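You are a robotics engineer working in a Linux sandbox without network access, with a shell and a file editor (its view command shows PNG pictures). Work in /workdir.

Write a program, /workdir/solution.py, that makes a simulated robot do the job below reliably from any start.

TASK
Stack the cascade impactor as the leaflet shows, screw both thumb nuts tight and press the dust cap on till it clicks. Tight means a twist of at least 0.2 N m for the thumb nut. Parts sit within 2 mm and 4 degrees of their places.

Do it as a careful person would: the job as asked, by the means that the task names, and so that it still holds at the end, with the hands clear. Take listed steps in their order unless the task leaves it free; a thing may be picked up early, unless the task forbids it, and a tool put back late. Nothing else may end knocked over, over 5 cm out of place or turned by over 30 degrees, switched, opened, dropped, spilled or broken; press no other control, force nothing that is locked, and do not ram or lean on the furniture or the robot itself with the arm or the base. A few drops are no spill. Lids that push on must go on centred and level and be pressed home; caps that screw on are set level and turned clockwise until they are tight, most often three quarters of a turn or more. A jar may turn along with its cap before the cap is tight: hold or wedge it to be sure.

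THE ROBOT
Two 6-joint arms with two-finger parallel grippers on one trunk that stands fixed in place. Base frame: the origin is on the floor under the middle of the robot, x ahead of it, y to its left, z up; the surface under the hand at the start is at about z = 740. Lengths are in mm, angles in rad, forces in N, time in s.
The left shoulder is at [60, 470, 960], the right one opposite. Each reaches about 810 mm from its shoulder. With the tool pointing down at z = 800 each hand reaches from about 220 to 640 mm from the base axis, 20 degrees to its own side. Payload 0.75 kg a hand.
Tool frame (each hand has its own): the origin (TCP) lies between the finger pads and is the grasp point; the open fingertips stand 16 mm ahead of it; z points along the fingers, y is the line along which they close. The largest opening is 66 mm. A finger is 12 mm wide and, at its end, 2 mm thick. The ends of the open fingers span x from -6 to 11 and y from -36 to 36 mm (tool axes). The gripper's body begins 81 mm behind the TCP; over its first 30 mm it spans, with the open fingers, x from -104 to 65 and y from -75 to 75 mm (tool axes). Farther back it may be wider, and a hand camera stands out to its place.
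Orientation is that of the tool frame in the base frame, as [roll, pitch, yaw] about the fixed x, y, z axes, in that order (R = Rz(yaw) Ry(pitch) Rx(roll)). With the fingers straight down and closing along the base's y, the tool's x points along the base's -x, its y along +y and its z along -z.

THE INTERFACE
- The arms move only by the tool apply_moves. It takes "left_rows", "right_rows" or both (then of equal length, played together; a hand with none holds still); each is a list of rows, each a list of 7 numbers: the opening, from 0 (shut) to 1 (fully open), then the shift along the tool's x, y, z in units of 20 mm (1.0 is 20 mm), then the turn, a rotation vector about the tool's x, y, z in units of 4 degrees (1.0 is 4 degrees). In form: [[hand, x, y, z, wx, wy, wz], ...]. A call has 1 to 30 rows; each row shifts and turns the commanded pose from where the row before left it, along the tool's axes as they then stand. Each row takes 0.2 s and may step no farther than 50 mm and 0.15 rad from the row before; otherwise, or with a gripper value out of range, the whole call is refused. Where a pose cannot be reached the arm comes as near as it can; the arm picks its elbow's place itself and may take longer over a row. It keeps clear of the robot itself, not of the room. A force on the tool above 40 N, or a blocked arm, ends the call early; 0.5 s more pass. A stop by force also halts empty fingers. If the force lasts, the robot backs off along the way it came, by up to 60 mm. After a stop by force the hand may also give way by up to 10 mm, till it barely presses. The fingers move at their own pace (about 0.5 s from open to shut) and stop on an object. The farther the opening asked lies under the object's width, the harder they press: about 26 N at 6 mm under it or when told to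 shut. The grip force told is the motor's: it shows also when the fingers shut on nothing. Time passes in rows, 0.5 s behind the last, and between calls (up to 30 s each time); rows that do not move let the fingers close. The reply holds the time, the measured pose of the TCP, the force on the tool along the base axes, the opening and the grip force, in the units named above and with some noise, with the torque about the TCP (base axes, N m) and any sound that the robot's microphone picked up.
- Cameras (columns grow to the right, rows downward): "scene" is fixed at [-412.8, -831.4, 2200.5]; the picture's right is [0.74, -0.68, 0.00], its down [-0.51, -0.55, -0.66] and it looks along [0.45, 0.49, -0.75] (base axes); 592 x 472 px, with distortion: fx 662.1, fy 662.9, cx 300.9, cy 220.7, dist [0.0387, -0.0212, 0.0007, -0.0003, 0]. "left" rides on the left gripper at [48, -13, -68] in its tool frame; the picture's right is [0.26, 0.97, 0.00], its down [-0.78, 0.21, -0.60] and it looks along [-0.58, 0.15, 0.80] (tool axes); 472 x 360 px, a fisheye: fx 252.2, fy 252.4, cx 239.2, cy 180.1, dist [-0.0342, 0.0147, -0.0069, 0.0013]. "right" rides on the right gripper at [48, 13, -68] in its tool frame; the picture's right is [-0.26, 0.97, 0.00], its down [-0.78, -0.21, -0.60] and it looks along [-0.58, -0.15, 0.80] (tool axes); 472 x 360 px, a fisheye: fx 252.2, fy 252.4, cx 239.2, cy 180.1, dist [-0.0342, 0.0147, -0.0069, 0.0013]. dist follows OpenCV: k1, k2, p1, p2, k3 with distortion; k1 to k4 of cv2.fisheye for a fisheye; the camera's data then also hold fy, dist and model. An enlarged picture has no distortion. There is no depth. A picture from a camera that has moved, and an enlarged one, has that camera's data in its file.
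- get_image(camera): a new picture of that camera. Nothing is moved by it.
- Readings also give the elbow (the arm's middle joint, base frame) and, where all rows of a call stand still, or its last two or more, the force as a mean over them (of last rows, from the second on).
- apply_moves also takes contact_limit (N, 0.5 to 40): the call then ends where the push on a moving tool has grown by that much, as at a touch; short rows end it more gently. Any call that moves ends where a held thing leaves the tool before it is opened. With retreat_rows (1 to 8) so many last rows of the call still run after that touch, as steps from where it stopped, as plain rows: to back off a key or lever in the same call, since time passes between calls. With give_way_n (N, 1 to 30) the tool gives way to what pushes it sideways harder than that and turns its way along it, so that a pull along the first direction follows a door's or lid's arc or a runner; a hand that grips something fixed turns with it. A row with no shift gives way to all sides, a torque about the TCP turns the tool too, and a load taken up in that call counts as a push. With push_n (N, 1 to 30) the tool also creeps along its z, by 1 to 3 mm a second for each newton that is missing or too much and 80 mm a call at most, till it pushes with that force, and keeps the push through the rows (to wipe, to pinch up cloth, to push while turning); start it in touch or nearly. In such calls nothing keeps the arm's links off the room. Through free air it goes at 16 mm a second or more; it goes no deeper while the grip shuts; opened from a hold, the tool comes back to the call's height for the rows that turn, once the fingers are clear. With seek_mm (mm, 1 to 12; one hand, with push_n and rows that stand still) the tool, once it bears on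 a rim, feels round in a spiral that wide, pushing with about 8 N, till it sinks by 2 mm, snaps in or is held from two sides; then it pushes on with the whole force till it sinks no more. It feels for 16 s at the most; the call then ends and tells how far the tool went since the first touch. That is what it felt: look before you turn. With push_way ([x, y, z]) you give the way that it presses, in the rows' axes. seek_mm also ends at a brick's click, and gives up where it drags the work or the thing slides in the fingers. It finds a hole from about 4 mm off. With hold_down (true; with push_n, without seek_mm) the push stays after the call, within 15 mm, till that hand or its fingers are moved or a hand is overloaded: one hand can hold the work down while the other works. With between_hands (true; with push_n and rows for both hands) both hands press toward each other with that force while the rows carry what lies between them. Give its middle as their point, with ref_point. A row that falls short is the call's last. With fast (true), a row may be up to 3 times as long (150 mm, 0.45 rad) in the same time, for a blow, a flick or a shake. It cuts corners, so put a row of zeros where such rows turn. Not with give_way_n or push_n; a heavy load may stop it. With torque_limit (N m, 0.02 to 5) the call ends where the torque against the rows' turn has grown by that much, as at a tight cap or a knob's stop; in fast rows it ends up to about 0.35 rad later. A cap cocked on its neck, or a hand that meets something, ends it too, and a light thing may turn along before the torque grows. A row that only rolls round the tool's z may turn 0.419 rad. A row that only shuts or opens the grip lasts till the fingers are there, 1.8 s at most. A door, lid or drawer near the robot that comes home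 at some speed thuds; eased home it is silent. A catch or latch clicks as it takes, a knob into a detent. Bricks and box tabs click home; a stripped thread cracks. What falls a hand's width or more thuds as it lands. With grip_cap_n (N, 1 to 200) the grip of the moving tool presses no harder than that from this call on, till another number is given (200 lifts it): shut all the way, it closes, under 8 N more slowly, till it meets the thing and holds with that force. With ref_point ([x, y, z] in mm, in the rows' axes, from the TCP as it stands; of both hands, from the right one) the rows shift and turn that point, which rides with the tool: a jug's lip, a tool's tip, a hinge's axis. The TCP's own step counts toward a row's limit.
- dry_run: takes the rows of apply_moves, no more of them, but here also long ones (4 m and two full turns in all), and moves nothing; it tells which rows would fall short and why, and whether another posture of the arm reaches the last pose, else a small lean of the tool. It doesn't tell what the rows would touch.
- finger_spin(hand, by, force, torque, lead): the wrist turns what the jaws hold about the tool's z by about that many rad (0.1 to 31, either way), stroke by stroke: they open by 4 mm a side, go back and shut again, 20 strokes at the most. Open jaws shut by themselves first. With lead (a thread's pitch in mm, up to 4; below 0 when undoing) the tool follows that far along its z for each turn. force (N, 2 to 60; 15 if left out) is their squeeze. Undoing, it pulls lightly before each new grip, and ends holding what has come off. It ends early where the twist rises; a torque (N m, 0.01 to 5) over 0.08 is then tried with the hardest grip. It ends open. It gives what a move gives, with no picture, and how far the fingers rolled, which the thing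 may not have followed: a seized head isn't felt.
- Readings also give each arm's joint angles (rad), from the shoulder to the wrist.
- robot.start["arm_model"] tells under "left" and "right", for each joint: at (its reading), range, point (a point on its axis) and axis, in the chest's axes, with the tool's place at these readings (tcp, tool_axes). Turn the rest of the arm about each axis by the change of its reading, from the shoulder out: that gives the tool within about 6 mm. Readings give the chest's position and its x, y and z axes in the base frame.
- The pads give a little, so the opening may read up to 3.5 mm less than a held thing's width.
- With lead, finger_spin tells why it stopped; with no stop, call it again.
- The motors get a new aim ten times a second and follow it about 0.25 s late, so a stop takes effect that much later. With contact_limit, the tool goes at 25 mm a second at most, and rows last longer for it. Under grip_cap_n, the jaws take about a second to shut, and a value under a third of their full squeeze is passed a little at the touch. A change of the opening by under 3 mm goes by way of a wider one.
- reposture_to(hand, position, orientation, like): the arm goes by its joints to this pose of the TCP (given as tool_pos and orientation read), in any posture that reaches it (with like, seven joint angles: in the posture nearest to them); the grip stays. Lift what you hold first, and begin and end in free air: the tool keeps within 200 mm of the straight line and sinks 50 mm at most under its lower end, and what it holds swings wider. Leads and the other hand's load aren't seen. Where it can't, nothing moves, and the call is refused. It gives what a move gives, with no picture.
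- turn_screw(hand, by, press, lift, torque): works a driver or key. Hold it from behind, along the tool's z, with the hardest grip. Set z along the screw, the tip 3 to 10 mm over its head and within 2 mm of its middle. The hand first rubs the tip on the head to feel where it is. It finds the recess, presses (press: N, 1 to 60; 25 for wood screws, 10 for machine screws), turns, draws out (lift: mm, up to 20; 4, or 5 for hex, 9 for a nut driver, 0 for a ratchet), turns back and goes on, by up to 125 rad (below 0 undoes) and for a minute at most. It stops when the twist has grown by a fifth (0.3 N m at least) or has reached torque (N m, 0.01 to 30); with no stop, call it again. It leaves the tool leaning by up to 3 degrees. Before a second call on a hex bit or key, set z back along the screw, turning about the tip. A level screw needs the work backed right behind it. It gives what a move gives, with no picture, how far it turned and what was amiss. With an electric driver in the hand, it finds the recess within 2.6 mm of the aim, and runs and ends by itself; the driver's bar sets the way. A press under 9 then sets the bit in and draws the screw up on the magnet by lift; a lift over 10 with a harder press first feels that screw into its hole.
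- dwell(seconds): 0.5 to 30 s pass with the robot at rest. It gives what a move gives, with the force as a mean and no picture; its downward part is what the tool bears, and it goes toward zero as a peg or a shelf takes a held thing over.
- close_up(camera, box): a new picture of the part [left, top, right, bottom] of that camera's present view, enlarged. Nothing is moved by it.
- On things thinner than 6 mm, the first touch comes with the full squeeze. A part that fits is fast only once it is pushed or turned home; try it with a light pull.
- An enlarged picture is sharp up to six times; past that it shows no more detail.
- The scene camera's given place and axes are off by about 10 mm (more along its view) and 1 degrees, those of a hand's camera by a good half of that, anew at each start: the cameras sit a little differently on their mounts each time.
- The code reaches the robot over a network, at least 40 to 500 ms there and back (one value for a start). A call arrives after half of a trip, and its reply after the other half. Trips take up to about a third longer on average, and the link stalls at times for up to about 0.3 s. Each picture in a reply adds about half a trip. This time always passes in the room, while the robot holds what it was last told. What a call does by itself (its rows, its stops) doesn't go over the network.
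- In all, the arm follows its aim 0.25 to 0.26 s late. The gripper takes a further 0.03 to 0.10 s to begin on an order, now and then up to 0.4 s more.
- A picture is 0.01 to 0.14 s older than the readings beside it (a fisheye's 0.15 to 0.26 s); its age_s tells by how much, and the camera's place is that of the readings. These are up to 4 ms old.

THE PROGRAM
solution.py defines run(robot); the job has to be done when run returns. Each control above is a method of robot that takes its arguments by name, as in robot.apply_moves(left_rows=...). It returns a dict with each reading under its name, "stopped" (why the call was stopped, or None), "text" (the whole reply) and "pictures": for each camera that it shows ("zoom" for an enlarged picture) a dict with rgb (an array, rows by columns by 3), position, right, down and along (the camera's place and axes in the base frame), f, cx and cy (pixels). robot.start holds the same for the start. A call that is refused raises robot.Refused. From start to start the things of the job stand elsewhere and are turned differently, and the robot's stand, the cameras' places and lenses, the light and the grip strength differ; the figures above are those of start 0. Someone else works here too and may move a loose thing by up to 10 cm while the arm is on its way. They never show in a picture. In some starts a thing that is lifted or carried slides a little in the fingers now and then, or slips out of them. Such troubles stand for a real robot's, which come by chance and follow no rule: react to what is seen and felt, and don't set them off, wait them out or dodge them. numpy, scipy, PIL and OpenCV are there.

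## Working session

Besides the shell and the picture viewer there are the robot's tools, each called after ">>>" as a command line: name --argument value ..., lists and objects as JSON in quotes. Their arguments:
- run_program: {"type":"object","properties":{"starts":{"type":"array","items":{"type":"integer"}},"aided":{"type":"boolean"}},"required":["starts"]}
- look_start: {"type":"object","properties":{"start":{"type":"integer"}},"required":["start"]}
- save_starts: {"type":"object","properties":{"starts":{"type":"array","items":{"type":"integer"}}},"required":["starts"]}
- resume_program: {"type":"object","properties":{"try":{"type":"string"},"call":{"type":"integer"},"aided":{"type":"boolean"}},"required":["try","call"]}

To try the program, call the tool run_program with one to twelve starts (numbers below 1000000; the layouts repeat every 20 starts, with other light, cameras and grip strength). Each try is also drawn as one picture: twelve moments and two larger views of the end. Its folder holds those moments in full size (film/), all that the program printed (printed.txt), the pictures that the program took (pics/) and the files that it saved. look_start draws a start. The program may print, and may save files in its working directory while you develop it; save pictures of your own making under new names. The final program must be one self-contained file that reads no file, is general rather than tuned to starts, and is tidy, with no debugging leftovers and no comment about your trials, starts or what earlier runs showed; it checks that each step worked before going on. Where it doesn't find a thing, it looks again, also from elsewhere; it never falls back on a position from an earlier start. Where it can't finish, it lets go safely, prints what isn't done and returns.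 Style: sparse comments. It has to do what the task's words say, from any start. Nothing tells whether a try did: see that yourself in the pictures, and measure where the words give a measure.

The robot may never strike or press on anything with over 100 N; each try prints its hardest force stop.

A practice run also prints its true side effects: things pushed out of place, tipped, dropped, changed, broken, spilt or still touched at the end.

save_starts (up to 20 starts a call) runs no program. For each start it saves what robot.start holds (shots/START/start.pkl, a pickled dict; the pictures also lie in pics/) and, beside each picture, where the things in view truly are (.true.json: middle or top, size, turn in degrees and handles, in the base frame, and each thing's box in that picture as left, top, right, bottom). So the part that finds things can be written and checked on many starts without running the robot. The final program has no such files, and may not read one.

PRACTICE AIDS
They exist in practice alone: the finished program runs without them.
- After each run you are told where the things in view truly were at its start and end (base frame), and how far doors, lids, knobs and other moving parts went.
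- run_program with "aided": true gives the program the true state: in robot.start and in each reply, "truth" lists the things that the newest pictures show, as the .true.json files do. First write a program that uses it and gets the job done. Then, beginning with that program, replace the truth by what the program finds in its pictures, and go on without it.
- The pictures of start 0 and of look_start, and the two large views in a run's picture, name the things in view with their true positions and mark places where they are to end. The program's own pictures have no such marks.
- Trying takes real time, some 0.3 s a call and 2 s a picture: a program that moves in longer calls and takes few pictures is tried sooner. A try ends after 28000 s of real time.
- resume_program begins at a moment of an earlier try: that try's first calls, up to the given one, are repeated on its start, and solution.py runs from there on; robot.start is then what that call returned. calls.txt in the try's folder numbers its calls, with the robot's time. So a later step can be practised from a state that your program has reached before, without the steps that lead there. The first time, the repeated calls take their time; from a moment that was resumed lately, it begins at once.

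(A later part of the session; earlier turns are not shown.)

```bash
cd /workdir && cat src/g_world.py
```

```text
from f_colour import *
import itertools
from harness import note  # dev

# Per arm: joint offsets, sag under weight, the root's pose, the hand's pose, and what is left over nearby.
ARM_ERRORS = np.r_[[0.05] * 6, [0.003, 0.006, 0.015, 0.015], [5.0] * 3, [0.012] * 3, [1.0] * 3, [0.006] * 3,
                   [0.5] * 3, [0.002] * 3]
LEFT_OVER = slice(22, 28)
RIGID, PLAY = spread(0.1, 0.001), spread((0.6, 0.6, 0.3), (0.005, 0.005, 0.012))


def weight_torques(side, q):
    axes, points = joint_axes(side, q)
    loads = ((7.8, 0.3 * points[1] + 0.7 * points[2], 2), (7.4, (points[2] + points[3]) / 2, 3),
             (7.8, points[3] + 80 * axes[5], 6))
    torques = np.zeros(6)
    for weight, place, joints in loads:
        lever = place - points[:joints]
        torques[:joints] += weight * (axes[:joints, 1] * lever[:, 0] - axes[:joints, 0] * lever[:, 1]) / 1000
    return torques


def camera_mount(side):
    s = 1 if side == 'right' else -1
    axes = [[-0.256 * s, -0.7757, -0.577], [0.9667, -0.2053 * s, -0.1528 * s], [0, -0.5967, 0.8024]]
    return frame(rot(rotvec(axes)), [47.7, 12.65 * s, -68.3])


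class Thing:
    def __init__(self, name, slot):
        self.name, self.slot = name, slot
        self.known, self.doubtful = False, False
        self.loose, self.built_in = True, False
        self.tip = None
        self.tip_to(0.0)

    def tip_to(self, tip):
        """Takes the part to lie tipped by this angle about y, with the middle of its rim over its origin."""
        if tip == self.tip:
            return
        kind = KINDS[self.name]
        self.tip, self.lie = tip, np.eye(4)
        self.sideways = np.sin(tip) > 0.1
        if tip:
            r, z = kind.solids[0].profile.T
            rim = rot_y(tip) @ UP * z[r > r.max() - 0.2].mean()
            low = (z * np.cos(tip) - r * np.sin(tip)).min()
            self.lie = frame(rot_y(tip), (-rim[0], 0, -low))
            solid = Placed(kind.solids, self.lie)
            radius = np.hypot(*solid.fixed[:, :2].T).max()
            colours = ' '.join(zone[0] for zone in kind.zones[:-1])
            kind = kind._replace(solids=[solid], zones=[(colours, 0, 0.6 * kind.radius, 0.45), kind.zones[-1]], radius=radius,
                                 height=solid.fixed[:, 2].max(), tip_height=max(rim[2] - low - 5, 2))
        self.kind, self.solids = kind, list(kind.solids)

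    def tips(self):
        return np.radians((0, *TIPS.get(self.name, (90, 180)))) if self.doubtful else [self.tip]

    def yaws(self, step):
        span = 360 if self.sideways else 180 if self.name == 'yoke bar' else step
        return np.radians(np.arange(0, span, step))


class World:
    """A Kalman filter over both arms' errors and the places of the things on the table."""

    def __init__(self):
        n = len(ARM_ERRORS)
        self.arm_slot = {'left': slice(0, n), 'right': slice(n, 2 * n)}
        names = [name for name, kind in KINDS.items() for _ in range(kind.count)]
        self.things = [Thing(name, slice(2 * n + 3 * k, 2 * n + 3 * k + 3)) for k, name in enumerate(names)]
        self.base = self.named('base')[0]
        self.rigid, self.rings, self.yoke = list(self.base.solids), [], []
        self.mount = {side: camera_mount(side) for side in SHOULDER}
        self.x = np.zeros(2 * n + 3 * len(names))
        self.leaflet = None
        self.loosen()

    def named(self, name):
        return [t for t in self.things if t.name == name]

    def on_table(self):
        return [t for t in self.things if t.known and t.loose]

    def build_in(self, part, place):
        placed = Placed(part.solids, frame(None, place))
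        {'thumb nut': self.rigid, 'yoke bar': self.yoke}.get(part.name, self.rings).append(placed)
        self.base.solids.append(placed)
        part.built_in = True

    def covers(self, thing, point):
        return distance(thing.solids, apply(inv(self.pose(thing)), (*point[:2], TABLE + 7))) < 5

    def loosen(self):
        self.P = np.diag(np.square(np.r_[ARM_ERRORS, ARM_ERRORS, [30, 30, 0.2] * len(self.things)]))
        self.last_q = {}

    def put(self, thing, T, doubt):
        k = thing.slot
        self.x[k], self.P[k], self.P[:, k] = (*T[:2, 3], np.arctan2(T[1, 0], T[0, 0])), 0, 0
        self.P[k, k] = np.diag(np.square([doubt, doubt, doubt / 100]))
        thing.known = True

    def unsettle(self, thing, doubt):
        self.P[thing.slot, thing.slot] += np.diag(np.square([doubt, doubt, doubt / 100]))

    def pose(self, thing):
        x, y, yaw = self.x[thing.slot]
        return frame(rot_z(yaw), (x, y, TABLE))

    def ends(self, side, e):
        root = frame(None, SHOULDER[side]) @ frame(rot(e[13:16]), e[10:13]) @ frame(None, -SHOULDER[side])
        return root, frame(rot(e[19:22]), e[16:19])

    def bend(self, side, q, e):
        return e[:6] + np.r_[0, e[6:10], 0] * weight_torques(side, q)

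    def tool(self, side, q, e=None):
        """The tool's true pose at these joint readings."""
        e = self.x[self.arm_slot[side]] if e is None else e
        root, hand = self.ends(side, e)
        return nudge(root @ forward(side, q + self.bend(side, q, e)) @ hand, e[LEFT_OVER])

    def camera(self, view):
        return self.tool(view.side, view.q) @ self.mount[view.side]

    def joints(self, side, T, near=None, margin=0.02):
        """The joint readings at which the tool truly has this pose."""
        e = self.x[self.arm_slot[side]]
        root, hand = self.ends(side, e)
        true = inverse(side, inv(root) @ nudge(T, -e[LEFT_OVER]) @ inv(hand), near)
        if true is None:
            return None
        q = true - self.bend(side, true - e[:6], e)
        straight = np.arctan2(UPPER_ARM[0], UPPER_ARM[2])
        free = np.all(q > Q_LOW + margin) and np.all(q < Q_HIGH - margin)
        return q if free and min(q[2], true[2]) > straight + 0.1 + 2 * margin else None

    def enter(self, view):
        """Lets the left-over error fade with the way travelled since this arm's last picture."""
        side = view.side
        keep = np.exp(-np.linalg.norm(view.q - self.last_q.get(side, view.q + 9)) / 0.7)
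        k = np.arange(len(self.x))[self.arm_slot[side]][LEFT_OVER]
        self.x[k] *= keep
        self.P[k] *= keep
        self.P[:, k] *= keep
        self.P[k, k] += (1.06 - keep**2) * ARM_ERRORS[LEFT_OVER] ** 2
        self.last_q[side] = view.q
        e = self.x[self.arm_slot[side]]
        T = self.tool(side, view.q)
        view.sway = np.stack([difference(self.tool(side, view.q, e + d), T) / d.sum()
                              for d in np.diag(ARM_ERRORS / 100)], 1)
        view.pose = T @ self.mount[side]

    def sensitivity(self, view, thing):
        """How the thing's seeming pose in this picture depends on the state."""
        lever = self.pose(thing)[:3, 3] - (view.pose @ inv(self.mount[view.side]))[:3, 3]
        A = np.zeros((6, len(self.x)))
        A[:, self.arm_slot[view.side]] = -np.r_[view.sway[:3] + np.cross(view.sway[3:].T, lever).T, view.sway[3:]]
        A[[0, 1, 5], thing.slot] = np.eye(3)
        return A

    def block(self, view, thing, solids):
        """Tells the picture what may stand between its camera and these solids of a thing."""
        eye, goal = view.pose[:3, 3], self.pose(thing)[:3, 3]
        line = np.linspace(eye, goal, 15)
        rest = [s for s in thing.solids if s not in solids]
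        view.blockers = view.carried + [(rest, inv(view.pose) @ self.pose(thing))] * bool(rest)
        for other in self.on_table():
            T = self.pose(other)
            low = line[line[:, 2] < TABLE + other.kind.height + 5]
            if other is not thing and np.linalg.norm(T[:2, 3] - eye[:2]) < np.linalg.norm((goal - eye)[:2]) + 30 and \
                    np.linalg.norm(low[:, :2] - T[:2, 3], axis=1).min() < other.kind.radius + thing.kind.radius:
                view.blockers.append((other.solids, inv(view.pose) @ T))

    def measure(self, view, thing, start=None, solids=None):
        """Fits a thing, or some of its solids, where it is expected or at `start`."""
        T, solids = self.pose(thing), solids or thing.solids
        self.block(view, thing, solids)
        A = self.sensitivity(view, thing)
        slack = A @ self.P @ A.T + spread(0.4, 0.004)
        far = np.linalg.norm(T[:3, 3] - view.pose[:3, 3])
        if start is None:
            doubt = np.sqrt(np.linalg.eigvalsh(slack[:3, :3])[-1])
            start = T
            if doubt * view.f[0] / far > 0.8 and thing is not self.base:
                start = view.search(solids, T, int(np.clip(3 * doubt * view.f[0] / far, 3, 16)))[1]
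        widths = (4, 3, 2, 1.5, 1, 1) if thing is self.base else (2.5, 1.5, 1, 1)
        return view.fit(solids, start, 2 * slack, T, widths)

    def absorb(self, view, thing, fit, floor=spread(0.15, 0.01)):
        """Takes a fit into the filter, unless it is poor or contradicts what is known."""
        if fit.match < 0.4 or (fit.points < 45 if thing is self.base else fit.shown < 0.5):
            return False
        A, floor = self.sensitivity(view, thing), floor.copy()
        sight = fit.pose[:3, 3] - view.pose[:3, 3]
        floor[:3, :3] += (np.outer(sight, sight) * (0.35 / thing.kind.radius) ** 2 + 0.2**2 * np.eye(3)) * (sight @ sight) / view.f[0] ** 2
        temper = np.linalg.inv(np.eye(6) + fit.information @ floor)
        H = temper @ fit.information
        b = H @ difference(fit.pose, self.pose(thing)) + temper @ fit.slope
        C = A @ self.P @ A.T
        S = np.linalg.inv(np.eye(6) + H @ C)
        if (S @ b) @ (C + floor) @ (S @ b) > 40:
            return False
        gain = self.P @ A.T @ S
        self.x += gain @ b
        self.P -= gain @ H @ A @ self.P
        self.P = (self.P + self.P.T) / 2
        view.pose = self.camera(view)
        return True

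    def confirm(self, view, thing):
        fit = self.measure(view, thing)
        if thing is not self.base:
            return self.absorb(view, thing, fit)
        # The parts on the base have play, so each group of them is fitted by itself.
        seen = inv(view.pose) @ fit.pose
        return any([self.absorb(view, thing, self.measure(view, thing, view.pose @ seen, solids), floor)
                    for solids, floor in ((self.rings, PLAY), (self.yoke, PLAY), (self.rigid, RIGID)) if solids])

    def candidates(self, view, plan, thing):
        """Fits of such a thing wherever the picture shows one standing on the table, best first."""
        name, kind, solids = thing.name, thing.kind, thing.solids
        view.blockers = view.carried
        if name == 'yoke bar':
            guesses = [[frame(rot_z(yaw), (*p, TABLE))] for p, yaw in plan.bars()]
        elif name == 'base' and len(solids) > len(kind.solids):
            last = self.pose(thing)
            guesses = [[frame(rot_z(turn) @ last[:3, :3], (*p, TABLE)) for turn in np.radians(np.arange(-40, 41, 4))]
                       for p in plan.covered(last[:2, 3], 125, 38)]
        elif name == 'base':
            eye = view.pose[:3, 3]
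            guesses = [[frame(rot_z(yaw), (*(p + (eye[:2] - p) * 12 / (eye[2] - TABLE)), TABLE))
                        for yaw in np.radians(np.arange(0, 180, 4))] for p in plan.spots(kind.zones)[:2]]
        else:
            guesses = [[frame(rot_z(yaw), (*p, TABLE)) for yaw in thing.yaws(20)] for p in plan.spots(kind.zones)]
        fits = []
        for group in guesses:
            outline = solids[:2] if name == 'base' else solids
            reach = int((14 if name == 'base' else 8) * view.f[0] / np.linalg.norm(group[0][:3, 3] - view.pose[:3, 3]))
            T = max((view.search(outline, T, reach, (0.96, 1.0, 1.04)) for T in group), key=lambda found: found[0])[1]
            fit = view.fit(outline, T, spread(8.0, (0.02, 0.02, 0.1)))
            if name == 'base':
                fit = view.fit(solids, fit.pose, spread(8.0, (0.02, 0.02, 0.1)), widths=(4, 3, 2, 1.5, 1, 1))
            if fit.match > 0.42 and fit.shown > 0.6:
                fits.append(fit)
        return sorted(fits, key=lambda fit: -fit.match)

    def anchor(self, view):
        """Ties a picture to the parts that are alone in their colour."""
        self.enter(view)
        plan, to_camera = Plan(view), inv(view.pose)
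        found = [(thing, self.candidates(view, plan, thing)) for thing in self.things if thing.name in LANDMARKS]
        for thing, fits in sorted((f for f in found if f[1]), key=lambda f: -f[1][0].match):
            T = view.pose @ to_camera @ fits[0].pose
            was_known = thing.known
            if not was_known:
                self.put(thing, T, 30.0)
            thing.known = self.absorb(view, thing, self.measure(view, thing, T)) or was_known

    def locate(self, views, things):
        """Puts each thing where most of these pictures show one of its kind that is not yet accounted for."""
        for view in views:
            view.pose = self.camera(view)
        plans, sightings = [Plan(view) for view in views], {}
        for thing in things:
            thing.known = False
        for thing in things:
            groups, before = [], thing.tip
            for tip in thing.tips():
                thing.tip_to(tip)
                if (thing.name, tip) not in sightings:
                    sightings[thing.name, tip] = [f for pair in zip(views, plans) for f in self.candidates(*pair, thing)]
                fits = [f for f in sightings[thing.name, tip] if not any(self.covers(t, f.pose[:3, 3]) for t in self.on_table())]
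                groups += [(tip, [g for g in fits if np.linalg.norm(g.pose[:2, 3] - f.pose[:2, 3]) < 12]) for f in fits]
            tip, best = max(groups, key=lambda group: sum(f.match**3 for f in group[1]), default=(before, []))
            thing.tip_to(tip)
            if best:
                self.put(thing, max(best, key=lambda f: f.match**6 * f.information[0, 0]).pose, 5.0)
        return plans

    def examine(self, view, thing):
        """Decides from a close picture how a part lies that may have fallen; tells whether that is as thought."""
        T, before, found = self.pose(thing), thing.tip, []
        self.block(view, thing, thing.solids)
        for tip in thing.tips():
            thing.tip_to(tip)
            starts = [view.search(thing.solids, T @ frame(rot_z(yaw)), 20, (0.97, 1.0, 1.03)) for yaw in thing.yaws(15)]
            for _, start in sorted(starts, key=lambda start: -start[0])[:3]:
                fit = view.fit(thing.solids, start, spread((6, 6, 1), (0.01, 0.01, 0.15)), frame(start[:3, :3], T[:3, 3]))
                found.append((fit.match, tip, fit.pose))
        note('examine', thing.name, [(round(np.degrees(t)), round(np.degrees(np.arctan2(P[1, 0], P[0, 0]))), round(float(m), 2)) for m, t, P in found])  # dev
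        match, tip, seen = max(found, key=lambda f: f[0])
        thing.tip_to(tip)
        thing.doubtful = match < 0.45
        self.put(thing, seen, 2.0)
        return tip == before and (not thing.sideways or seen[:3, 0] @ T[:3, 0] > 0.99)

    def survey(self, views):
        for view in views:
            self.anchor(view)
        self.leaflet = find_leaflet(self.locate(views, self.things))
        self.loosen()
        for view in views:
            self.update(view)

    def review(self, views):
        """Finds anew the base and what these pictures do not show in its place; gives the things seen more than once."""
        for thing in self.on_table():
            self.unsettle(thing, 1.0)
        base_known, self.base.known = self.base.known, False
        seen = [thing for view in views for thing in self.update(view)]
        lost = [thing for thing in self.things if thing.loose and (seen.count(thing) < 2 or thing.doubtful)]
        note('review', [(t.name, seen.count(t)) for t in self.things if t.loose], 'lost', [t.name for t in lost])  # dev
        self.locate(views, lost)
        found = []
        for view, thing in itertools.product(views, lost):
            thing.known = thing.known or thing in seen or (thing is self.base and base_known)
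            if thing.known:
                self.enter(view)
                found += [thing] * self.confirm(view, thing)
        note('found', [(t.name, t.known, found.count(t), round(np.degrees(t.tip)), self.x[t.slot] * [1, 1, 57.3]) for t in lost])  # dev
        return [thing for thing in self.things if max(seen.count(thing), found.count(thing)) > 1]

    def update(self, view, first=()):
        """Refines the state on the nearest things in a picture; gives those that it shows where expected."""
        self.enter(view)
        far = {t: np.linalg.norm(self.pose(t)[:3, 3] - view.pose[:3, 3]) for t in self.on_table()}
        near = sorted((t for t in far if far[t] < 460), key=lambda t: (t not in first, far[t]))
        return [t for t in near if self.confirm(view, t)]

    def find_mount(self, views):
        """Where the camera truly sits on the hand, from the outline of the open fingers."""
        nominal, fits = camera_mount(views[0].side), []
        for view in views:
            view.pose, fingers = nominal, [Fingers(view.gap)]
            T = view.search(fingers, np.eye(4), 45, np.arange(0.84, 1.19, 0.02))[1]
            fits.append(view.fit(fingers, T, spread(5.0, 0.006), np.eye(4)))
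        best = max(f.match for f in fits)
        shift = np.median([difference(f.pose, np.eye(4)) for f in fits if f.match >= 0.9 * best], 0)
        self.mount[views[0].side] = inv(nudge(np.eye(4), shift)) @ nominal

    def mask_fingers(self, view):
        to_camera, gap = inv(self.mount[view.side]), view.gap
        view.blockers = view.carried = [([SolidFingers(gap)], to_camera)]
        covered = np.zeros((view.h, view.w), np.uint8)
        for side in (-1, 1):
            rings = Fingers(gap).sections(side)
            rings = np.concatenate([rings, (rings + rings[:, [1, 3, 0, 2]]) / 2], 1)
            for pair in zip(rings, rings[1:]):
                uv = view.project(apply(to_camera, np.vstack(pair)))
                cv2.fillConvexPoly(covered, cv2.convexHull(np.clip(uv, -3000, 3000).astype(np.int32)), 1)
        view.uncovered = 1 - cv2.dilate(covered, np.ones((7, 7), np.uint8))
```

```bash
cd /workdir && cat src/h_arm.py src/i_plan.py src/j_hand.py
```

```text
from g_world import *
from contextlib import suppress

FULL_GAP = 66.0
COMPLIANCE = np.array([3, 2.7, 2.6, 15, 15, 30]) / 1000
# Per joint, in mrad: a fixed part, and a part for each N m of weight that it bears.
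SAG = np.array([[0, 2.5, 0, 0, 0, 0], [0, 2.25, 2.47, 13, 6, 0]])
FRICTION = np.array([[2.7, 3.3, 5.3, 2.3, 2.7, 2.9], [0, 1.49, 0.42, 0, 0, 0]])
ROW_SHIFT, ROW_TURN = 20.0, np.radians(4)


class Setback(Exception):
    """A step did not go as planned."""


def joint_distance(a, b):
    """Roughly how far the hand's parts move between two postures, in mm."""
    return max(np.linalg.norm((b - a) * [500, 450, 350, 200, 250, 150]), 0.1)


class Arm:
    """Moves one arm by joint readings, allowing for its sag and friction."""

    def __init__(self, side, robot, world):
        self.side, self.robot, self.world = side, robot, world
        self.opening = FULL_GAP
        self.trim, self.drag = np.zeros(6), np.zeros(6)
        self.way = np.zeros(6)
        self.load, self.grip = None, None
        self.clicked = False
        self.outward = np.sign(SHOULDER[side][1])
        self.signs = np.array([-1, 1, 1, -1, 1, -1]) if side == 'left' else np.ones(6)
        self.rest = inverse(side, frame(leaning(-0.6 * self.outward, -0.2), (300, 420 * self.outward, 1010)))
        self.read(robot.start)
        self.aim = self.q.copy()

    def read(self, reply):
        side = self.side
        told = frame(Rotation.from_euler('xyz', reply[side + '_orientation']).as_matrix(), reply[side + '_tool_pos'])
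        coarse = np.array(reply[side + '_joint angles'])[[0, 1, 3, 4, 5, 6]] * self.signs
        fine = inverse(side, told, coarse, -0.1)
        self.q = coarse if fine is None or np.abs(fine - coarse).max() > 0.02 else fine
        self.gap = reply[side + '_finger_gap']
        self.force, self.torque = np.array(reply[side + '_ft_force']), np.array(reply[side + '_ft_torque'])
        heard = str(reply.get('heard'))
        self.clicked = (self.clicked or 'snap' in heard or 'click' in heard) and 'pop' not in heard

    @property
    def pose(self):
        return self.world.tool(self.side, self.q)

    def aim_for(self, q, way=0):
        """The aim at which the joints come to q, moving this way (-1 to 1) against their friction."""
        weight = weight_torques(self.side, q)
        sag = (SAG[0] + SAG[1] * weight) / 1000
        friction = (FRICTION[0] + FRICTION[1] * weight) / 1000
        return q + self.trim + way * (self.drag + friction) - sag

    def play(self, aims=(), rest=2):
        rows, hand = [], float(np.clip(self.opening / FULL_GAP, 0, 1))
        for aim in aims:
            stride = difference(forward(self.side, aim), forward(self.side, self.aim))
            parts = int(max(np.linalg.norm(stride[:3]) / 45, np.linalg.norm(stride[3:]) / 0.135)) + 1
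            for q in np.linspace(self.aim, aim, parts + 1)[1:]:
                step = inv(forward(self.side, self.aim)) @ forward(self.side, q)
                rows.append(np.r_[hand, step[:3, 3] / ROW_SHIFT, rotvec(step[:3, :3]) / ROW_TURN].tolist())
                self.aim = q
        rows += [[hand] + [0.0] * 6] * rest
        for k in range(0, len(rows), 30):
            reply = self.robot.apply_moves(**{self.side + '_rows': rows[k:k + 30]})
            self.read(reply)
            if reply['stopped']:
                self.aim = self.q
                raise Setback(f"{self.side} arm: {reply['stopped']}")

    def reposture(self, aim):
        T = forward(self.side, aim)
        self.read(self.robot.reposture_to(hand=self.side, position=T[:3, 3].tolist(),
                                          orientation=Rotation.from_matrix(T[:3, :3]).as_euler('xyz').tolist(),
                                          like=np.insert(aim * self.signs, 2, 0.0).tolist()))
        self.aim = aim

    def resync(self):
        """Commands the present aim outright, which undoes the drift that many rows add up to."""
        with suppress(self.robot.Refused):
            self.reposture(self.aim)
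            self.trim = self.trim / 2

    def lead(self, route, rest=0):
        """Passes through joint readings, leading each joint against its friction."""
        ways = np.clip(np.gradient([self.q, *route], axis=0)[1:] / 0.0003, -1, 1)
        aims = [self.aim_for(q, way) for q, way in zip(route, ways)]
        self.play([*aims, aims[-1], self.aim_for(route[-1])], rest)

    def follow(self, waypoints, step=25.0):
        """Travels through joint waypoints, easing in and out."""
        route = np.array([self.q, *waypoints])
        marks = np.cumsum([0] + [joint_distance(a, b) for a, b in zip(route, route[1:])])
        count = int(marks[-1] / step) + 3
        speed = np.minimum(np.minimum(np.arange(count), np.arange(count)[::-1]) + 0.5, 3)
        run = np.cumsum(speed) / speed.sum() * marks[-1]
        self.lead(np.stack([np.interp(run, marks, joint) for joint in route.T], 1), rest=1)

    def joints(self, T, near=None):
        q = self.world.joints(self.side, T, self.q if near is None else near, 0.0)
        if q is None:
            raise Setback(f'{self.side} arm cannot reach {np.round(T[:3, 3])}')
        return q

    def glide(self, T, step=5.0):
        """Goes slowly along a straight line to a pose."""
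        here = self.pose
        change = difference(T, here)
        turn = np.linalg.norm(change[3:])
        count = int(max(np.linalg.norm(change[:3]) / step, turn / 0.05)) + 2
        route = [self.joints(nudge(here, change * t)) for t in np.sin(np.linspace(0, np.pi / 2, count + 1))]
        way = self.joints(nudge(here, change * np.repeat([1, turn > 0.02], 3))) - self.q
        self.way = way = np.clip(way / 0.0007, -1, 1)
        aims = [self.aim_for(q, way) for q in route[1:]]
        self.play([self.aim_for(route[0], way / 2), *aims, aims[-1], self.aim_for(route[-1])], rest=0)

    def sweep(self, poses):
        route = [self.q]
        for T in poses:
            route.append(self.joints(T, route[-1]))
        self.lead(route[1:])

    def strain(self, T, before):
        """Steps on from the last pose to this one and keeps pushing; only the wrist's roll is left to trail."""
        q = self.joints(T)
        way = np.clip((q - self.joints(before)) / 0.0003, -0.85, 0.85) * [1, 1, 1, 1, 1, 0]
        self.play([self.aim_for(q, way)], rest=0)

    def settle(self, T, within=0.5, tries=5):
        """Corrects what friction has left of the way to a pose."""
        for _ in range(tries):
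            miss = difference(T, self.pose)
            turn = np.linalg.norm(miss[3:])
            if np.linalg.norm(miss[:3] / within) < 1 and turn < 0.02:
                return True
            short = np.clip(self.joints(nudge(self.pose, miss * np.repeat([1, 0.4], 3))) - self.q, -0.008, 0.008)
            self.trim = np.clip(0.9 * self.trim + 0.25 * short, -0.008, 0.008)
            self.drag = np.clip(0.9 * self.drag + 0.15 * short * self.way, -0.002, 0.003)
            self.glide(T)
        return False

    def press(self, q, point, force):
        """Loads the soft joints so that the hand, staying at q, pushes straight down at this point."""
        axes, points = joint_axes(self.side, q)
        torques = (np.cross(point - points, -force * UP) * axes).sum(1) / 1000
        self.play(np.linspace(self.aim, self.aim_for(q) + COMPLIANCE * torques, 4)[1:], rest=0)

    def look(self):
        view = EdgeView(self.robot.get_image(camera=self.side)['pictures'][self.side])
        view.side, view.q, view.gap = self.side, self.q, self.gap
        return view
from h_arm import *
import itertools

STAND_FRONT, STAND_TOP, WALL_BEHIND_LEAFLET = 178.0, 840.0, 120.0
LEAST_WRIST_BEND = 0.24


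def prism(outline, y_from, y_to, spacing=11.0):
    """Points over a body with this (x, z) outline."""
    outline = np.array(outline, float)
    rim = np.vstack([np.linspace(a, b, int(np.linalg.norm(b - a) / spacing) + 1, endpoint=False)
                     for a, b in zip(outline, np.roll(outline, -1, 0))])
    ys = np.linspace(y_from, y_to, int((y_to - y_from) / spacing) + 2)
    return np.array([(x, y, z) for x, z in rim for y in ys] +
                    [(x, y, z) for x, z in (rim[::2] + rim.mean(0)) / 2 for y in (y_from, y_to)])


def hand_body(side):
    y = 15 if side == 'right' else -15
    return np.vstack([prism([(-20, -70), (20, -70), (20, -100), (-20, -100)], -76, 76),
                      prism([(42, -77), (55, -67), (70, -86), (55, -98), (25, -110)], y - 11, y + 11),
                      prism([(-20, -90), (-105, -97), (-118, -119), (-80, -142), (-25, -125)], -29, 29),
                      prism([(-28, -110), (28, -110), (28, -225), (-28, -225)], -30, 30, 20)])


def finger_points(gap):
    sections = np.concatenate([Fingers(gap).sections(side) for side in (-1, 1)], 1)
    return np.vstack([sections, (sections[1:] + sections[:-1]) / 2]).reshape(-1, 3)


def outline_points(solids):
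    return np.vstack([s.fixed[::4, :3] for s in solids])


class Planner:
    """Keeps one arm, and what it holds, clear of the room."""

    def __init__(self, arm):
        self.arm, self.world = arm, arm.world
        self.body = hand_body(arm.side)

    def cloud(self, gap, load=None, grip=None):
        held = [apply(grip, outline_points(load.solids))] if load else []
        return np.vstack([self.body, finger_points(gap), *held])

    def reach(self, T, margin=0.03):
        q = self.world.joints(self.arm.side, T, margin=margin)
        return q if q is not None and q[4] > LEAST_WRIST_BEND + 3 * margin else None

    def clearance(self, postures, cloud, ignore=(), table=True):
        world, side = self.world, self.arm.side
        P, girth = [], []
        for q in postures:
            T = world.tool(side, q)
            P += [apply(T, cloud), np.linspace(apply(T, (0, 0, -HAND_LENGTH)), elbow_of(side, q), 12)]
            girth += [np.zeros(len(cloud)), np.full(12, 45.0)]
        P, girth = np.vstack(P), np.concatenate(girth)
        x, y, z = apply(inv(world.leaflet), P).T
        face = z * np.sin(LEAFLET_LEAN) - x * np.cos(LEAFLET_LEAN)
        gaps = [beyond(face - 8, np.abs(y) - LEAFLET_HALF_WIDTH - 12, z - LEAFLET_HEIGHT, x - 120) - girth,
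                beyond(P[:, 0] - STAND_FRONT, P[:, 2] - STAND_TOP) - girth,
                world.leaflet[0, 3] + WALL_BEHIND_LEAFLET - P[:, 0] - girth]
        if table:
            gaps.append(P[:, 2] - TABLE - girth)
        for thing in world.on_table():
            T = world.pose(thing)
            near = P[:, 2] - girth < TABLE + thing.kind.height + 70
            near &= np.hypot(P[:, 0] - T[0, 3], P[:, 1] - T[1, 3]) - girth < thing.kind.radius + 30
            if thing not in ignore and near.any():
                gaps.append(distance(thing.solids, apply(inv(T), P[near])) - girth[near])
        return min(g.min() for g in gaps)

    def route(self, goal, margin=14.0, detours=()):
        """Joint waypoints to the goal by the shortest way that stays clear."""
        arm = self.arm
        cloud = self.cloud(max(arm.gap, arm.opening), arm.load, arm.grip)
        nodes = [arm.q, goal, arm.rest]
        for q in (arm.q, goal, (arm.q + goal) / 2):
            T = self.world.tool(arm.side, q)
            inward = unit((SHOULDER[arm.side] - T[:3, 3]) * [1, 1, 0])
            shifts = (0, 90 * inward, -70 * T[:3, 2] * [1, 1, 0], *detours)
            for rise, shift in itertools.product((0, 35, 80, 150, 230), shifts):
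                via = self.reach(frame(T[:3, :3], T[:3, 3] + rise * UP + shift))
                if via is not None and self.clearance([via], cloud) > margin:
                    nodes.append(via)
        ends = [min(self.clearance([q], cloud) - 2, margin) for q in nodes[:2]]
        length = np.array([[joint_distance(a, b) for b in nodes] for a in nodes])
        slack = {}

        def spare(i, j):
            if (i, j) not in slack:
                wanted = min([margin] + [ends[k] for k in (i, j) if k < 2])
                slack[i, j] = self.clearance(np.linspace(nodes[i], nodes[j], int(length[i, j] / 12) + 2), cloud) - wanted
            return slack[i, j]

        paths = [(0, *vias, 1) for n in range(3) for vias in itertools.permutations(range(2, len(nodes)), n)]
        for path in sorted(paths, key=lambda p: sum(length[leg] + 10 for leg in zip(p, p[1:]))):
            if all(spare(*leg) >= 0 for leg in zip(path, path[1:])):
                return [nodes[k] for k in path[1:]]
        if not detours:
            return self.route(goal, 9.0, [35 * rot_z(a)[:, 0] for a in np.radians(range(0, 360, 60))])
        raise Setback(f'no free way for the {arm.side} arm')
from i_plan import *
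from harness import note  # dev

PAD = np.array([3.7, 0.0, 10.0])
SNUG, TIGHT = 0.18, 0.22
PUSH_GAP = 46.0
Grasp = namedtuple('Grasp', 'cost hand heading lean q roll', defaults=[0.0])


def wide(kind):
    return min(kind.width + 16, FULL_GAP)


def grip_pose(kind, place, heading, lean, roll=0.0):
    R = rot(roll * rot_z(heading)[:3, 0]) @ leaning(heading, lean)
    lowest = min((R @ (x, 0, FINGERTIP))[2] for x in FINGER[0, 1:3])
    height = max(kind.tip_height, 1 + wide(kind) / 2 * abs(roll))
    return frame(R, place + np.r_[-(R @ PAD)[:2], height - lowest])


def push_pose(base, heading, lean):
    """The tool pose at which the fingertips meet the side of the base's slab."""
    R, way = leaning(heading, lean), rot_z(heading)[:, 0]
    half = SHAPES['base'][0].half[np.abs(way @ base[:3, :2]).argmax()]
    return frame(R, base[:3, 3] - half * way + 10 * UP - R @ (FINGER[0, 1], 0, FINGERTIP))


def backed(T, back, up):
    """A tool pose drawn back against its heading, and raised."""
    return frame(T[:3, :3], T[:3, 3] - back * unit(np.cross(T[:3, 1], UP)) + up * UP)


def hover(T, scale=1.0):
    return backed(T, 60 * scale * max(-T[2, 0], 0), 42 * scale * -T[2, 2])


def tilt(T):
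    return np.arccos(np.clip(T[2, 2], -1, 1))


def yaw_of(T):
    return np.arctan2(T[1, 0], T[0, 0])


def heading_of(T):
    return np.arctan2(-T[0, 1], T[1, 1])


def cheapest(options):
    return sorted((o for o in options if o.cost < np.inf), key=lambda o: o.cost)


class Hand(Planner):
    """One arm with its camera: looks, picks and sets down."""

    view, lean = None, 0.0
    goal, shunned = None, ()

    def look(self, *first):
        arm, world = self.arm, self.world
        view = self.view = arm.look()
        world.mask_fingers(view)
        if arm.load:
            seen = self.between_fingers(arm.load, arm.grip)
            arm.grip = arm.grip if seen is None else seen
            view.carried.append((arm.load.solids, inv(world.mount[arm.side]) @ arm.grip))
        before = arm.pose  # dev
        seen = world.update(view, first)
        note('look', arm.side, [t.name for t in first if t not in seen], len(seen), difference(arm.pose, before) * [1, 1, 1, 1e3, 1e3, 1e3], view=view, hand=self)  # dev
        return all(t in seen for t in first)

    def between_fingers(self, thing, expected):
        """Where the last picture shows a thing in the tool's frame, though it may have slid or pivoted; else None."""
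        view, solids = self.view, thing.solids
        view.pose, view.blockers = self.world.mount[view.side], view.carried[:1]
        pivots = [frame(rot_y(a), PAD) @ frame(None, -PAD) @ expected for a in np.radians(np.arange(-30, 31, 3))]
        starts = sorted((view.search(solids, T, 16, (0.94, 0.97, 1.0, 1.03, 1.06)) for T in pivots), key=lambda s: -s[0])
        fits = [view.fit(solids, T, spread(1.3, 0.04), widths=(3, 2, 1.5, 1, 1))
                for T in (expected, starts[0][1], starts[1][1])]
        fit = max(fits, key=lambda f: f.match + 0.02 * (f is fits[0]) - 0.01 * np.linalg.norm((f.pose - expected)[:3, 3]))
        note('load', [round(float(f.match), 2) for f in fits], difference(fit.pose, expected) * [1, 1, 1, 57.3, 57.3, 57.3], self.arm.gap)  # dev
        return fit.pose if fit.match > 0.3 else None

    def travel(self, T):
        goal = self.goal = self.reach(T, 0.0)
        if goal is None:
            raise Setback(f'{self.arm.side} arm cannot reach {np.round(T[:3, 3])}')
        self.arm.follow(self.route(goal), 18.0 if self.arm.load else 28.0)

    def park(self):
        self.goal = None
        if joint_distance(self.arm.q, self.arm.rest) > 30:
            self.arm.follow(self.route(self.arm.rest), 28.0)

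    def rate(self, poses, cloud, ignore=(), least=3.0, margin=0.03):
        """What it costs to pass through these poses (infinite if out of reach or too tight), and the first posture."""
        postures = [self.reach(T, margin) for T in poses]
        if any(q is None for q in postures):
            return np.inf, None
        room = [self.clearance([q], cloud, ignore, table=False) for q in (*postures, (postures[0] + postures[1]) / 2)]
        if min(room) < least:
            return np.inf, None
        strain = max(0.2 * abs(q[3]) + 0.1 * abs(q[5]) + 3 * max(0.7 - q[4], 0) + 3 * max(0.9 - q[2], 0)
                     + 25 * max(0.68 - q[2], 0) + 2 * max(q[2] - 2.4, 0) for q in postures)
        failed = sum(2.5 * np.exp(-(joint_distance(q, postures[0]) / 90) ** 2) for q in self.shunned)
        return np.sum(6 / np.minimum(room, 20) - 0.3) + strain + failed, postures[0]

    def grasps(self, thing, T, lean, rolls=(0,)):
        """Ways to take or leave a thing that stands on the table at this pose."""
        headings = np.radians(np.arange(-180, 180, 10))
        if thing.name == 'yoke bar' or thing.sideways:
            headings = yaw_of(T) + np.array([0, np.pi])
        cloud, found = self.cloud(wide(thing.kind)), []
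        for heading, roll in itertools.product(headings, rolls):
            G = grip_pose(thing.kind, T[:3, 3], heading, lean, roll)
            cost, q = self.rate([hover(G, 1.3), G, backed(G, 0, 36)], cloud, [thing], 4.0)
            found.append(Grasp(cost + 30 * abs(roll), self, heading, lean, q, roll))
        return cheapest(found)

    def pick(self, thing, grasp):
        """Lifts a thing off the table, unless it turns out to lie otherwise than was thought."""
        arm, world = self.arm, self.world

        def goal():
            return grip_pose(thing.kind, world.pose(thing)[:3, 3], grasp.heading, grasp.lean, grasp.roll)

        arm.opening, self.lean = wide(thing.kind), grasp.lean
        self.travel(hover(goal(), 1.3))
        world.unsettle(thing, 1.5)
        seen = self.look(thing)
        if thing.doubtful and not world.examine(self.view, thing) and not thing.doubtful:
            return False
        if not seen or thing.doubtful:
            raise Setback(f'the {thing.name} is not where it was')
        arm.glide(backed(goal(), 0, 4), 7.0)
        if not self.look(thing):
            raise Setback(f'the {thing.name} is not between the fingers')
        arm.glide(goal())
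        arm.settle(goal(), np.array([1.0, 1.0, 0.7]), 3)
        note('at grip', difference(arm.pose, goal()) * [1, 1, 1, 1e3, 1e3, 1e3])  # dev
        self.close_on(thing, world.pose(thing))
        arm.glide(backed(arm.pose, 0, 36), 7.0)
        self.look()
        return True

    def squeeze(self, thing):
        self.arm.opening = thing.kind.width - 10
        self.arm.play()
        if not -5 < self.arm.gap - thing.kind.width < 2:
            raise Setback(f'the fingers missed the {thing.name}')

    def loosen(self, thing, room=9.0):
        self.arm.opening = thing.kind.width + room
        self.arm.play()

    def turn(self, nut, poses, warily):
        """One stroke on a nut; tells whether it met resistance."""
        self.squeeze(nut)
        for part in np.array_split(poses, len(poses) // 3 if warily else 1):
            self.arm.sweep(part)
            note('turned', self.arm.force, self.arm.torque * 100)  # dev
            if warily and self.arm.torque[2] > SNUG:
                return True
        return False

    def wring(self, nut, poses):
        """Turns in small steps, at first empty to feel the wrist's own friction; gives the twist reached beyond that."""
        arm, felt = self.arm, []
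        for before, T in zip(poses, poses[1:]):
            if len(felt) == 2:
                self.squeeze(nut)
            arm.strain(T, before)
            note('strain', difference(arm.pose, T)[:3], arm.gap)  # dev
            felt.append(arm.torque[2])
            twist = np.mean(np.sort(felt)[-2:]) - max(np.mean(felt[:2]), 0.03)
            if twist > TIGHT + 0.1 and len(felt) > 5:
                break
        note('wring', np.array(felt) * 100)  # dev
        return twist

    def close_on(self, thing, T):
        arm = self.arm
        self.squeeze(thing)
        arm.load, arm.grip = thing, inv(arm.pose) @ T
        thing.loose, thing.doubtful = False, True
        arm.grip[:3, :3] = rot(np.cross(arm.grip[:3, 2], arm.grip[:3, 2] * [1, 0, 1])) @ arm.grip[:3, :3]
        arm.grip[1, 3] = 0

    def carrying(self, T, grasp):
        """The tool pose that brings the load upright to this pose."""
        R, grip = leaning(grasp.heading, grasp.lean), self.arm.grip
        for _ in range(2):
            R = rot(np.cross(R @ grip[:3, 2], UP)) @ R
        if self.arm.load.name == 'yoke bar':
            x, y, _ = T[:3, :3].T @ R @ grip[:3, 0]
            R = rot_z(-np.arctan(y / x)) @ R
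        return frame(R, T[:3, 3] - R @ grip[:3, 3])

    def release(self):
        thing, self.arm.load = self.arm.load, None
        self.loosen(thing, 0.5)
        self.loosen(thing, 4.0)

    def set_down(self, put, spot):
        arm, thing = self.arm, self.arm.load

        def goal():
            R = leaning(put.heading, put.lean)
            rim = thing.kind.radius * np.sin(tilt(frame(R) @ arm.grip))
            G = frame(R, spot[:3, 3] - R @ arm.grip[:3, 3] + (0.3 * rim - 1) * UP)
            return backed(G, 0, max(grip_pose(thing.kind, spot[:3, 3], put.heading, put.lean)[2, 3] - 2 - G[2, 3], 0))

        self.travel(backed(goal(), 0, 36))
        self.look()
        arm.glide(goal())
        self.world.put(thing, arm.pose @ arm.grip, 3.0)
        thing.loose = True
        self.release()
        arm.opening = wide(thing.kind)
        arm.glide(hover(arm.pose, 1.3), 7.0)
        thing.doubtful = not self.look(thing) or put.lean != self.lean

    def shove(self, push, far):
        """Slides the base over the table with both fingertips."""
        arm, world, base = self.arm, self.world, self.world.base
        arm.opening = PUSH_GAP
        self.travel(backed(push_pose(world.pose(base), push.heading, push.lean), 30, 40))
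        if not self.look(base):
            raise Setback('the base is not where it was')
        G, way = push_pose(world.pose(base), push.heading, push.lean), rot_z(push.heading)[:, 0]
        arm.settle(backed(G, 10, 0), np.array([3.0, 3.0, 1.0]))
        try:
            arm.glide(backed(G, -0.7 * far, 0), 2.0)
            lag = 0.7 * far - difference(arm.pose, G)[:3] @ way
            note('shove', difference(arm.pose, G)[:3], arm.force)  # dev
            arm.glide(backed(G, -far - min(lag, 12), 0), 2.0)
            note('shove', difference(arm.pose, G)[:3], arm.force)  # dev
        finally:
            world.put(base, frame(None, max(difference(arm.pose, G)[:3] @ way, 0) * way) @ world.pose(base), 3.0)
        arm.glide(backed(arm.pose, 12, 3))
        arm.glide(backed(arm.pose, 18, 37), 7.0)
        if not self.look(base):
            raise Setback('the base is not where it was pushed')

    def back_out(self):
        """Lets go of anything but a load, and rises clear of the work."""
        arm = self.arm
        arm.play()
        if arm.load and arm.gap < arm.load.kind.width - 6:
            arm.load = None
        if not arm.load and arm.gap > arm.opening + 3:
            arm.opening = arm.gap + 6
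            arm.play()
        if joint_distance(arm.q, arm.rest) > 60:
            for rise in (45, 30, 15):
                if self.reach(backed(arm.pose, 0, rise), 0.0) is not None:
                    arm.glide(backed(arm.pose, 0, rise), 4.0)
                    break
```

```bash
cd /workdir && cat src/k_job.py
```

```text
from j_hand import *

# Where each hand looks from: x, y outward, z, heading inward, lean.
OUTLOOKS = np.array([(380, 440, 1000, 1.5, -0.45), (420, 330, 1000, 1.2, -0.3), (300, 300, 1000, 1.6, -0.3),
                     (410, 170, 1010, 1.4, -0.2), (310, 120, 1010, 1.6, -0.15), (360, 30, 1020, 1.5, 0.0)])
OUTLOOK_SHIFTS = [(0, 0, 0, 0, 0), (15, -20, -10, -0.15, 0.08), (-15, 40, -10, 0.1, -0.1)]
# A part's place on the base (along the rods' line, height) and how far above it the part first engages.
Step = namedtuple('Step', 'name along level entry')
STEPS = [Step('filter holder', 0, 35, SPIGOT), Step('collection plate', 0, 46, SPIGOT),
         Step('blue stage', 0, 57, SPIGOT), Step('collection plate', 0, 71, SPIGOT),
         Step('green stage', 0, 82, SPIGOT), Step('collection plate', 0, 96, SPIGOT),
         Step('yellow stage', 0, 107, SPIGOT), Step('collection plate', 0, 121, SPIGOT),
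         Step('red stage', 0, 132, SPIGOT), Step('inlet cone', 0, 146, SPIGOT), Step('yoke bar', 0, 169, 32),
         Step('thumb nut', -ROD_OFFSET, 178, 11), Step('thumb nut', ROD_OFFSET, 178, 11), Step('dust cap', 0, 191, 10)]
Transfer = namedtuple('Transfer', 'cost thing take put')
MIDDLE_LEAN = np.radians(8)


def swing(take, put):
    """How far a load tips on the way between two postures."""
    side = take.hand.arm.side
    upright = forward(side, take.q)[2, :3]
    return np.arccos(min(forward(side, (take.q + put.q) / 2)[2, :3] @ upright, 1))


def transfers(thing, takes, puts):
    return [Transfer(take.cost + put.cost + 8 * swing(take, put) + joint_distance(take.q, put.q) / 400, thing, take, put)
            for take in takes for put in puts]


def faces(grasp, sense, thing, T):
    return not thing.sideways or sense * np.cos(grasp.heading - yaw_of(T)) > 0


def approach(G, step, hand):
    """Rings come in between the rods; other parts wait to one side, where they do not hide their place."""
    if step.entry == SPIGOT:
        return backed(G, 62, step.entry + 14)
    return backed(G, 0, TUBE_TOP + 13 - step.level) @ frame(None, (0, 25 * hand.arm.outward, 0))


def rate_delivery(G, step, hand, least=1.5, margin=0.03):
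    cloud = hand.cloud(KINDS[step.name].width + 4)
    return hand.rate([approach(G, step, hand), backed(G, 0, step.entry + 9), G], cloud, (), least, margin)


class Bench:
    """Finds the parts on the table and gets them into a hand."""

    def __init__(self, robot):
        self.robot, self.world = robot, World()
        self.hands = [Hand(Arm(side, robot, self.world)) for side in SHOULDER]
        self.tours, self.shoves = 0, []

    def make_room(self, hand=None):
        for other in self.hands:
            if other is hand:
                hand.arm.resync()
            else:
                other.park()

    def tour(self):
        """Pictures of the whole table, each time from somewhat different places."""
        views, outlooks = [], OUTLOOKS + OUTLOOK_SHIFTS[self.tours % len(OUTLOOK_SHIFTS)]
        for hand in self.hands:
            arm, own = hand.arm, []
            arm.opening = FULL_GAP
            for x, y, z, heading, lean in outlooks:
                arm.follow([inverse(arm.side, frame(leaning(-heading * arm.outward, lean), (x, y * arm.outward, z)))], 35.0)
                own.append(arm.look())
            arm.follow([arm.rest], 35.0)
            if not self.tours:
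                self.world.find_mount(own)
            views += own
        for view in views:
            self.world.mask_fingers(view)
        self.tours += 1
        return views

    def prepare(self):
        for hand in self.hands:
            hand.arm.reposture(hand.arm.rest)
        self.world.survey(self.tour())
        for _ in range(2):
            if not all(thing.known for thing in self.world.things):
                self.world.review(self.tour())

    def seat(self, step):
        return self.world.pose(self.world.base) @ frame(None, (step.along, 0, step.level))

    def deliveries(self, hand, step, lean):
        seat, found = self.seat(step), []
        if step.entry == SPIGOT:
            turns = [side + skew for side in (-90, 90) for skew in (0, -5, 5, -10, 10, -15, 15)]
        else:
            turns = range(0, 360, 180 if step.name == 'yoke bar' else 10)
        for heading in yaw_of(seat) + np.radians(turns):
            cost, q = rate_delivery(grip_pose(KINDS[step.name], seat[:3, 3], heading, lean), step, hand)
            found.append(Grasp(cost + 6 * lean**2 * (step.entry != SPIGOT), hand, heading, lean, q))
        return cheapest(found)[:4]

    def ways_in(self, step, ring_leans=(47, 52, 57)):
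        leans = ring_leans if step.entry == SPIGOT else (0, 12, 24, 35, 45)
        found = [self.deliveries(hand, step, lean) for hand in self.hands for lean in np.radians(leans)]
        return [puts for puts in found if puts]

    def ways_off(self, thing, T):
        for leans, rolls in (((-30, 0, 25, 45), [0]), (range(-40, 51, 10), [0, -0.11, 0.11])):
            found = [hand.grasps(thing, T, lean, rolls)[:6] for hand in self.hands for lean in np.radians(leans)]
            if any(found):
                return sorted((takes for takes in found if takes), key=lambda takes: takes[0].cost)[:6]
        return []

    def direct(self, thing, T, ways):
        return cheapest(t for puts in ways for t in transfers(thing, puts[0].hand.grasps(thing, T, puts[0].lean), puts))[:1]

    def across(self, thing, ways, spot):
        return cheapest(t for takes in ways for t in transfers(thing, takes, takes[0].hand.grasps(thing, spot, takes[0].lean)))[:1]

    def free_spots(self, thing):
        """Poses on the mat with room around them, nearest to the thing first."""
        world = self.world
        P = np.array([(x, y, TABLE + 7) for x in np.arange(280, world.leaflet[0, 3] - 50, 20) for y in range(-360, 361, 20)])
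        room = np.min([distance(t.solids, apply(inv(world.pose(t)), P)) for t in world.on_table() if t is not thing], 0)
        room = np.minimum(room, world.leaflet[0, 3] - P[:, 0]) - thing.kind.radius
        merit = np.where(room > 12, 6 * np.minimum(room, 45) - np.linalg.norm(P - world.pose(thing)[:3, 3], axis=1), -np.inf)
        while merit.max() > -np.inf:
            x, y, _ = P[merit.argmax()]
            merit[np.linalg.norm(P[:, :2] - (x, y), axis=1) < 35] = -np.inf
            for yaw in thing.yaws(45):
                yield frame(rot_z(yaw), (x, y, TABLE))

    def relay(self, thing, ways, limit, twice=True):
        """A move across the table that leaves the thing better placed for these ways on, or the first of two such."""
        fair = min(puts[0].cost for puts in ways) + 3.5
        takes = self.ways_off(thing, self.world.pose(thing)) if limit > fair else []
        best, goals = None, []
        for spot in self.free_spots(thing):
            if not takes or limit < fair:
                break
            for onward in self.direct(thing, spot, ways):
                goals.append((onward.cost, spot))
                for move in self.across(thing, takes, spot) if onward.cost < limit else []:
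                    best, limit = (move, spot), onward.cost - 0.5
        if limit == np.inf and goals and twice:
            beyond_reach = self.ways_off(thing, min(goals, key=lambda goal: goal[0])[1])
            return self.relay(thing, beyond_reach, limit, False) if beyond_reach else None
        return best

    def next_move(self, step, things):
        """A transfer and its spot on the table, which is None where the part can go straight in."""
        ways = self.ways_in(step)
        plans = cheapest(t for thing in things for t in self.direct(thing, self.world.pose(thing), ways))
        for thing in things if ways else []:
            relay = self.relay(thing, ways, plans[0].cost - 4 if plans else np.inf)
            if relay:
                return relay
        return (plans[0], None) if plans else None

    def pushes(self, far):
        """Ways to push the base by one of its sides into free room, with the pose that it then has."""
        world, base = self.world, self.world.base
        T, slab = world.pose(base), base.solids[0]
        for k in range(4):
            heading = yaw_of(T) + k * np.pi / 2
            way = rot_z(heading)[:, 0]
            after, found = frame(None, far * way) @ T, []
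            room = [slab.distance(apply(inv(after), world.pose(t)[:3, 3])) - t.kind.radius
                    for t in world.on_table() if t is not base]
            room.append(-apply(inv(world.leaflet) @ after, outline_points([slab]))[:, 0].max())
            for hand, lean in itertools.product(self.hands, np.radians((25, 35, 45, 52)) if min(room) > 8 else []):
                G, cloud = push_pose(T, heading, lean), hand.cloud(PUSH_GAP)
                cost, q = hand.rate([backed(G, 30, 40), backed(G, 10, 0)], cloud)
                found.append(Grasp(cost + hand.rate([G, backed(G, -far - 12, 0)], cloud, [base])[0], hand, heading, lean, q))
            yield from ((push, after) for push in cheapest(found)[:1])

    def make_way(self, step, things):
        """Pushes the base aside where that brings a part within reach."""
        world, base, helpful = self.world, self.world.base, []
        state = world.x.copy()
        for far, push, after in [(far, *option) for far in (45.0, 90.0) for option in self.pushes(far)]:
            world.x[base.slot][:2] = after[:2, 3]
            found = self.next_move(step, things)
            helpful += [(push.cost + found[0].cost + far / 45, push, far)] if found else []
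        world.x = state
        if not helpful:
            raise Setback(f'no way to bring the {step.name} to its place')
        _, push, far = min(helpful, key=lambda option: option[0])
        self.make_room(push.hand)
        self.shoves.append((push.heading, world.pose(base)))
        push.hand.shove(push, far)

    def push_back(self):
        while self.shoves:
            heading, before = self.shoves[-1]
            far = difference(self.world.pose(self.world.base), before)[:3] @ rot_z(heading)[:, 0]
            for push, _ in list(self.pushes(far)) if far > 12 else []:
                if np.cos(push.heading - heading) < -0.7:
                    self.make_room(push.hand)
                    push.hand.shove(push, far)
            self.shoves.pop()

    def take(self, transfer):
        hand = transfer.take.hand
        self.make_room(hand)
        note('==', transfer.thing.name, hand.arm.side, np.array([transfer.cost, transfer.take.cost, transfer.put.cost]), np.degrees([transfer.take.heading, transfer.put.heading, transfer.put.lean, transfer.take.roll, swing(transfer.take, transfer.put)]))  # dev
        return hand.pick(transfer.thing, transfer.take)

    def ways_round(self, thing, T, turn):
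        """Grasps after which the hand can tip a part by this angle, each with the sense in which its lean changes."""
        found = [(take, sense) for hand, sense in itertools.product(self.hands, (1, -1))
                 for take in hand.grasps(thing, T, MIDDLE_LEAN - sense * turn / 2)[:2] if faces(take, sense, thing, T)]
        return sorted(found, key=lambda way: way[0].cost)

    def tip_over(self, thing, after):
        """Tips a part by up to a quarter turn; where no hand can do so, moves it to where one can."""
        T, before = self.world.pose(thing), thing.tip
        turn = np.clip(before - after, -np.pi / 2, np.pi / 2)
        takes, moves = self.ways_round(thing, T, turn), []
        if not takes:
            after, turn = before, 0.0
            takes = [(ways[0], sense) for ways in self.ways_off(thing, T) for sense in (1, -1) if faces(ways[0], sense, thing, T)]
        thing.tip_to(after)
        for spot in self.free_spots(thing) if takes else []:
            onward = [take.cost for take, _ in self.ways_round(thing, spot, min(after, np.pi / 2))[:1]] if after else [0]
            for cost, (take, sense) in itertools.product(onward, takes):
                puts = take.hand.grasps(thing, spot, take.lean + sense * turn)
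                moves += [(cost + take.cost + put.cost + joint_distance(take.q, put.q) / 400, take, sense, put, spot)
                          for put in puts if faces(put, sense, thing, spot)]
            if any(move[0] < 6 + len(moves) / 40 for move in moves):
                break
        thing.tip_to(before)
        if not moves:
            raise Setback(f'no way to stand the {thing.name} up')
        cost, take, sense, put, spot = min(moves, key=lambda move: move[0])
        if self.take(Transfer(cost, thing, take, put)):
            arm = take.hand.arm
            if not thing.sideways:
                x, y, _ = sense * arm.grip[1, :3]
                arm.grip = arm.grip @ frame(rot_z(np.arctan2(-x, y)))
            body = arm.grip @ thing.lie
            thing.tip_to(after)
            arm.grip = body @ inv(thing.lie)
            take.hand.set_down(put, spot)

    def put_aside(self, hand):
        arm, thing = hand.arm, hand.arm.load
        self.world.put(thing, arm.pose @ arm.grip, 3.0)
        held = Grasp(0.0, hand, heading_of(arm.pose), hand.lean, arm.q)
        moves = [(move, spot) for spot in itertools.islice(self.free_spots(thing), 24)
                 for move in self.across(thing, [[held]], spot)]
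        if not moves:
            raise Setback(f'no free place for the {thing.name}')
        move, spot = min(moves, key=lambda m: m[0].cost)
        hand.set_down(move.put, spot)

    def fetch(self, step):
        """Picks up a part for this step, handing it on over the table where that helps."""
        world = self.world
        things = [t for t in world.named(step.name) if t in world.on_table()]
        if not things or not world.base.known:
            raise Setback(f"the {'base' if things else step.name} is not in sight")
        for _ in range(10):
            fallen = [thing for thing in things if thing.tip]
            if fallen:
                self.tip_over(fallen[0], 0.0 if fallen[0].sideways else np.pi / 2)
                continue
            move, spot = self.next_move(step, things) or (None, None)
            if move is None:
                self.make_way(step, things)
            elif self.take(move):
                if spot is None:
                    return move.put
                move.put.hand.set_down(move.put, spot)
        raise Setback(f'the {step.name} does not get within reach')
```

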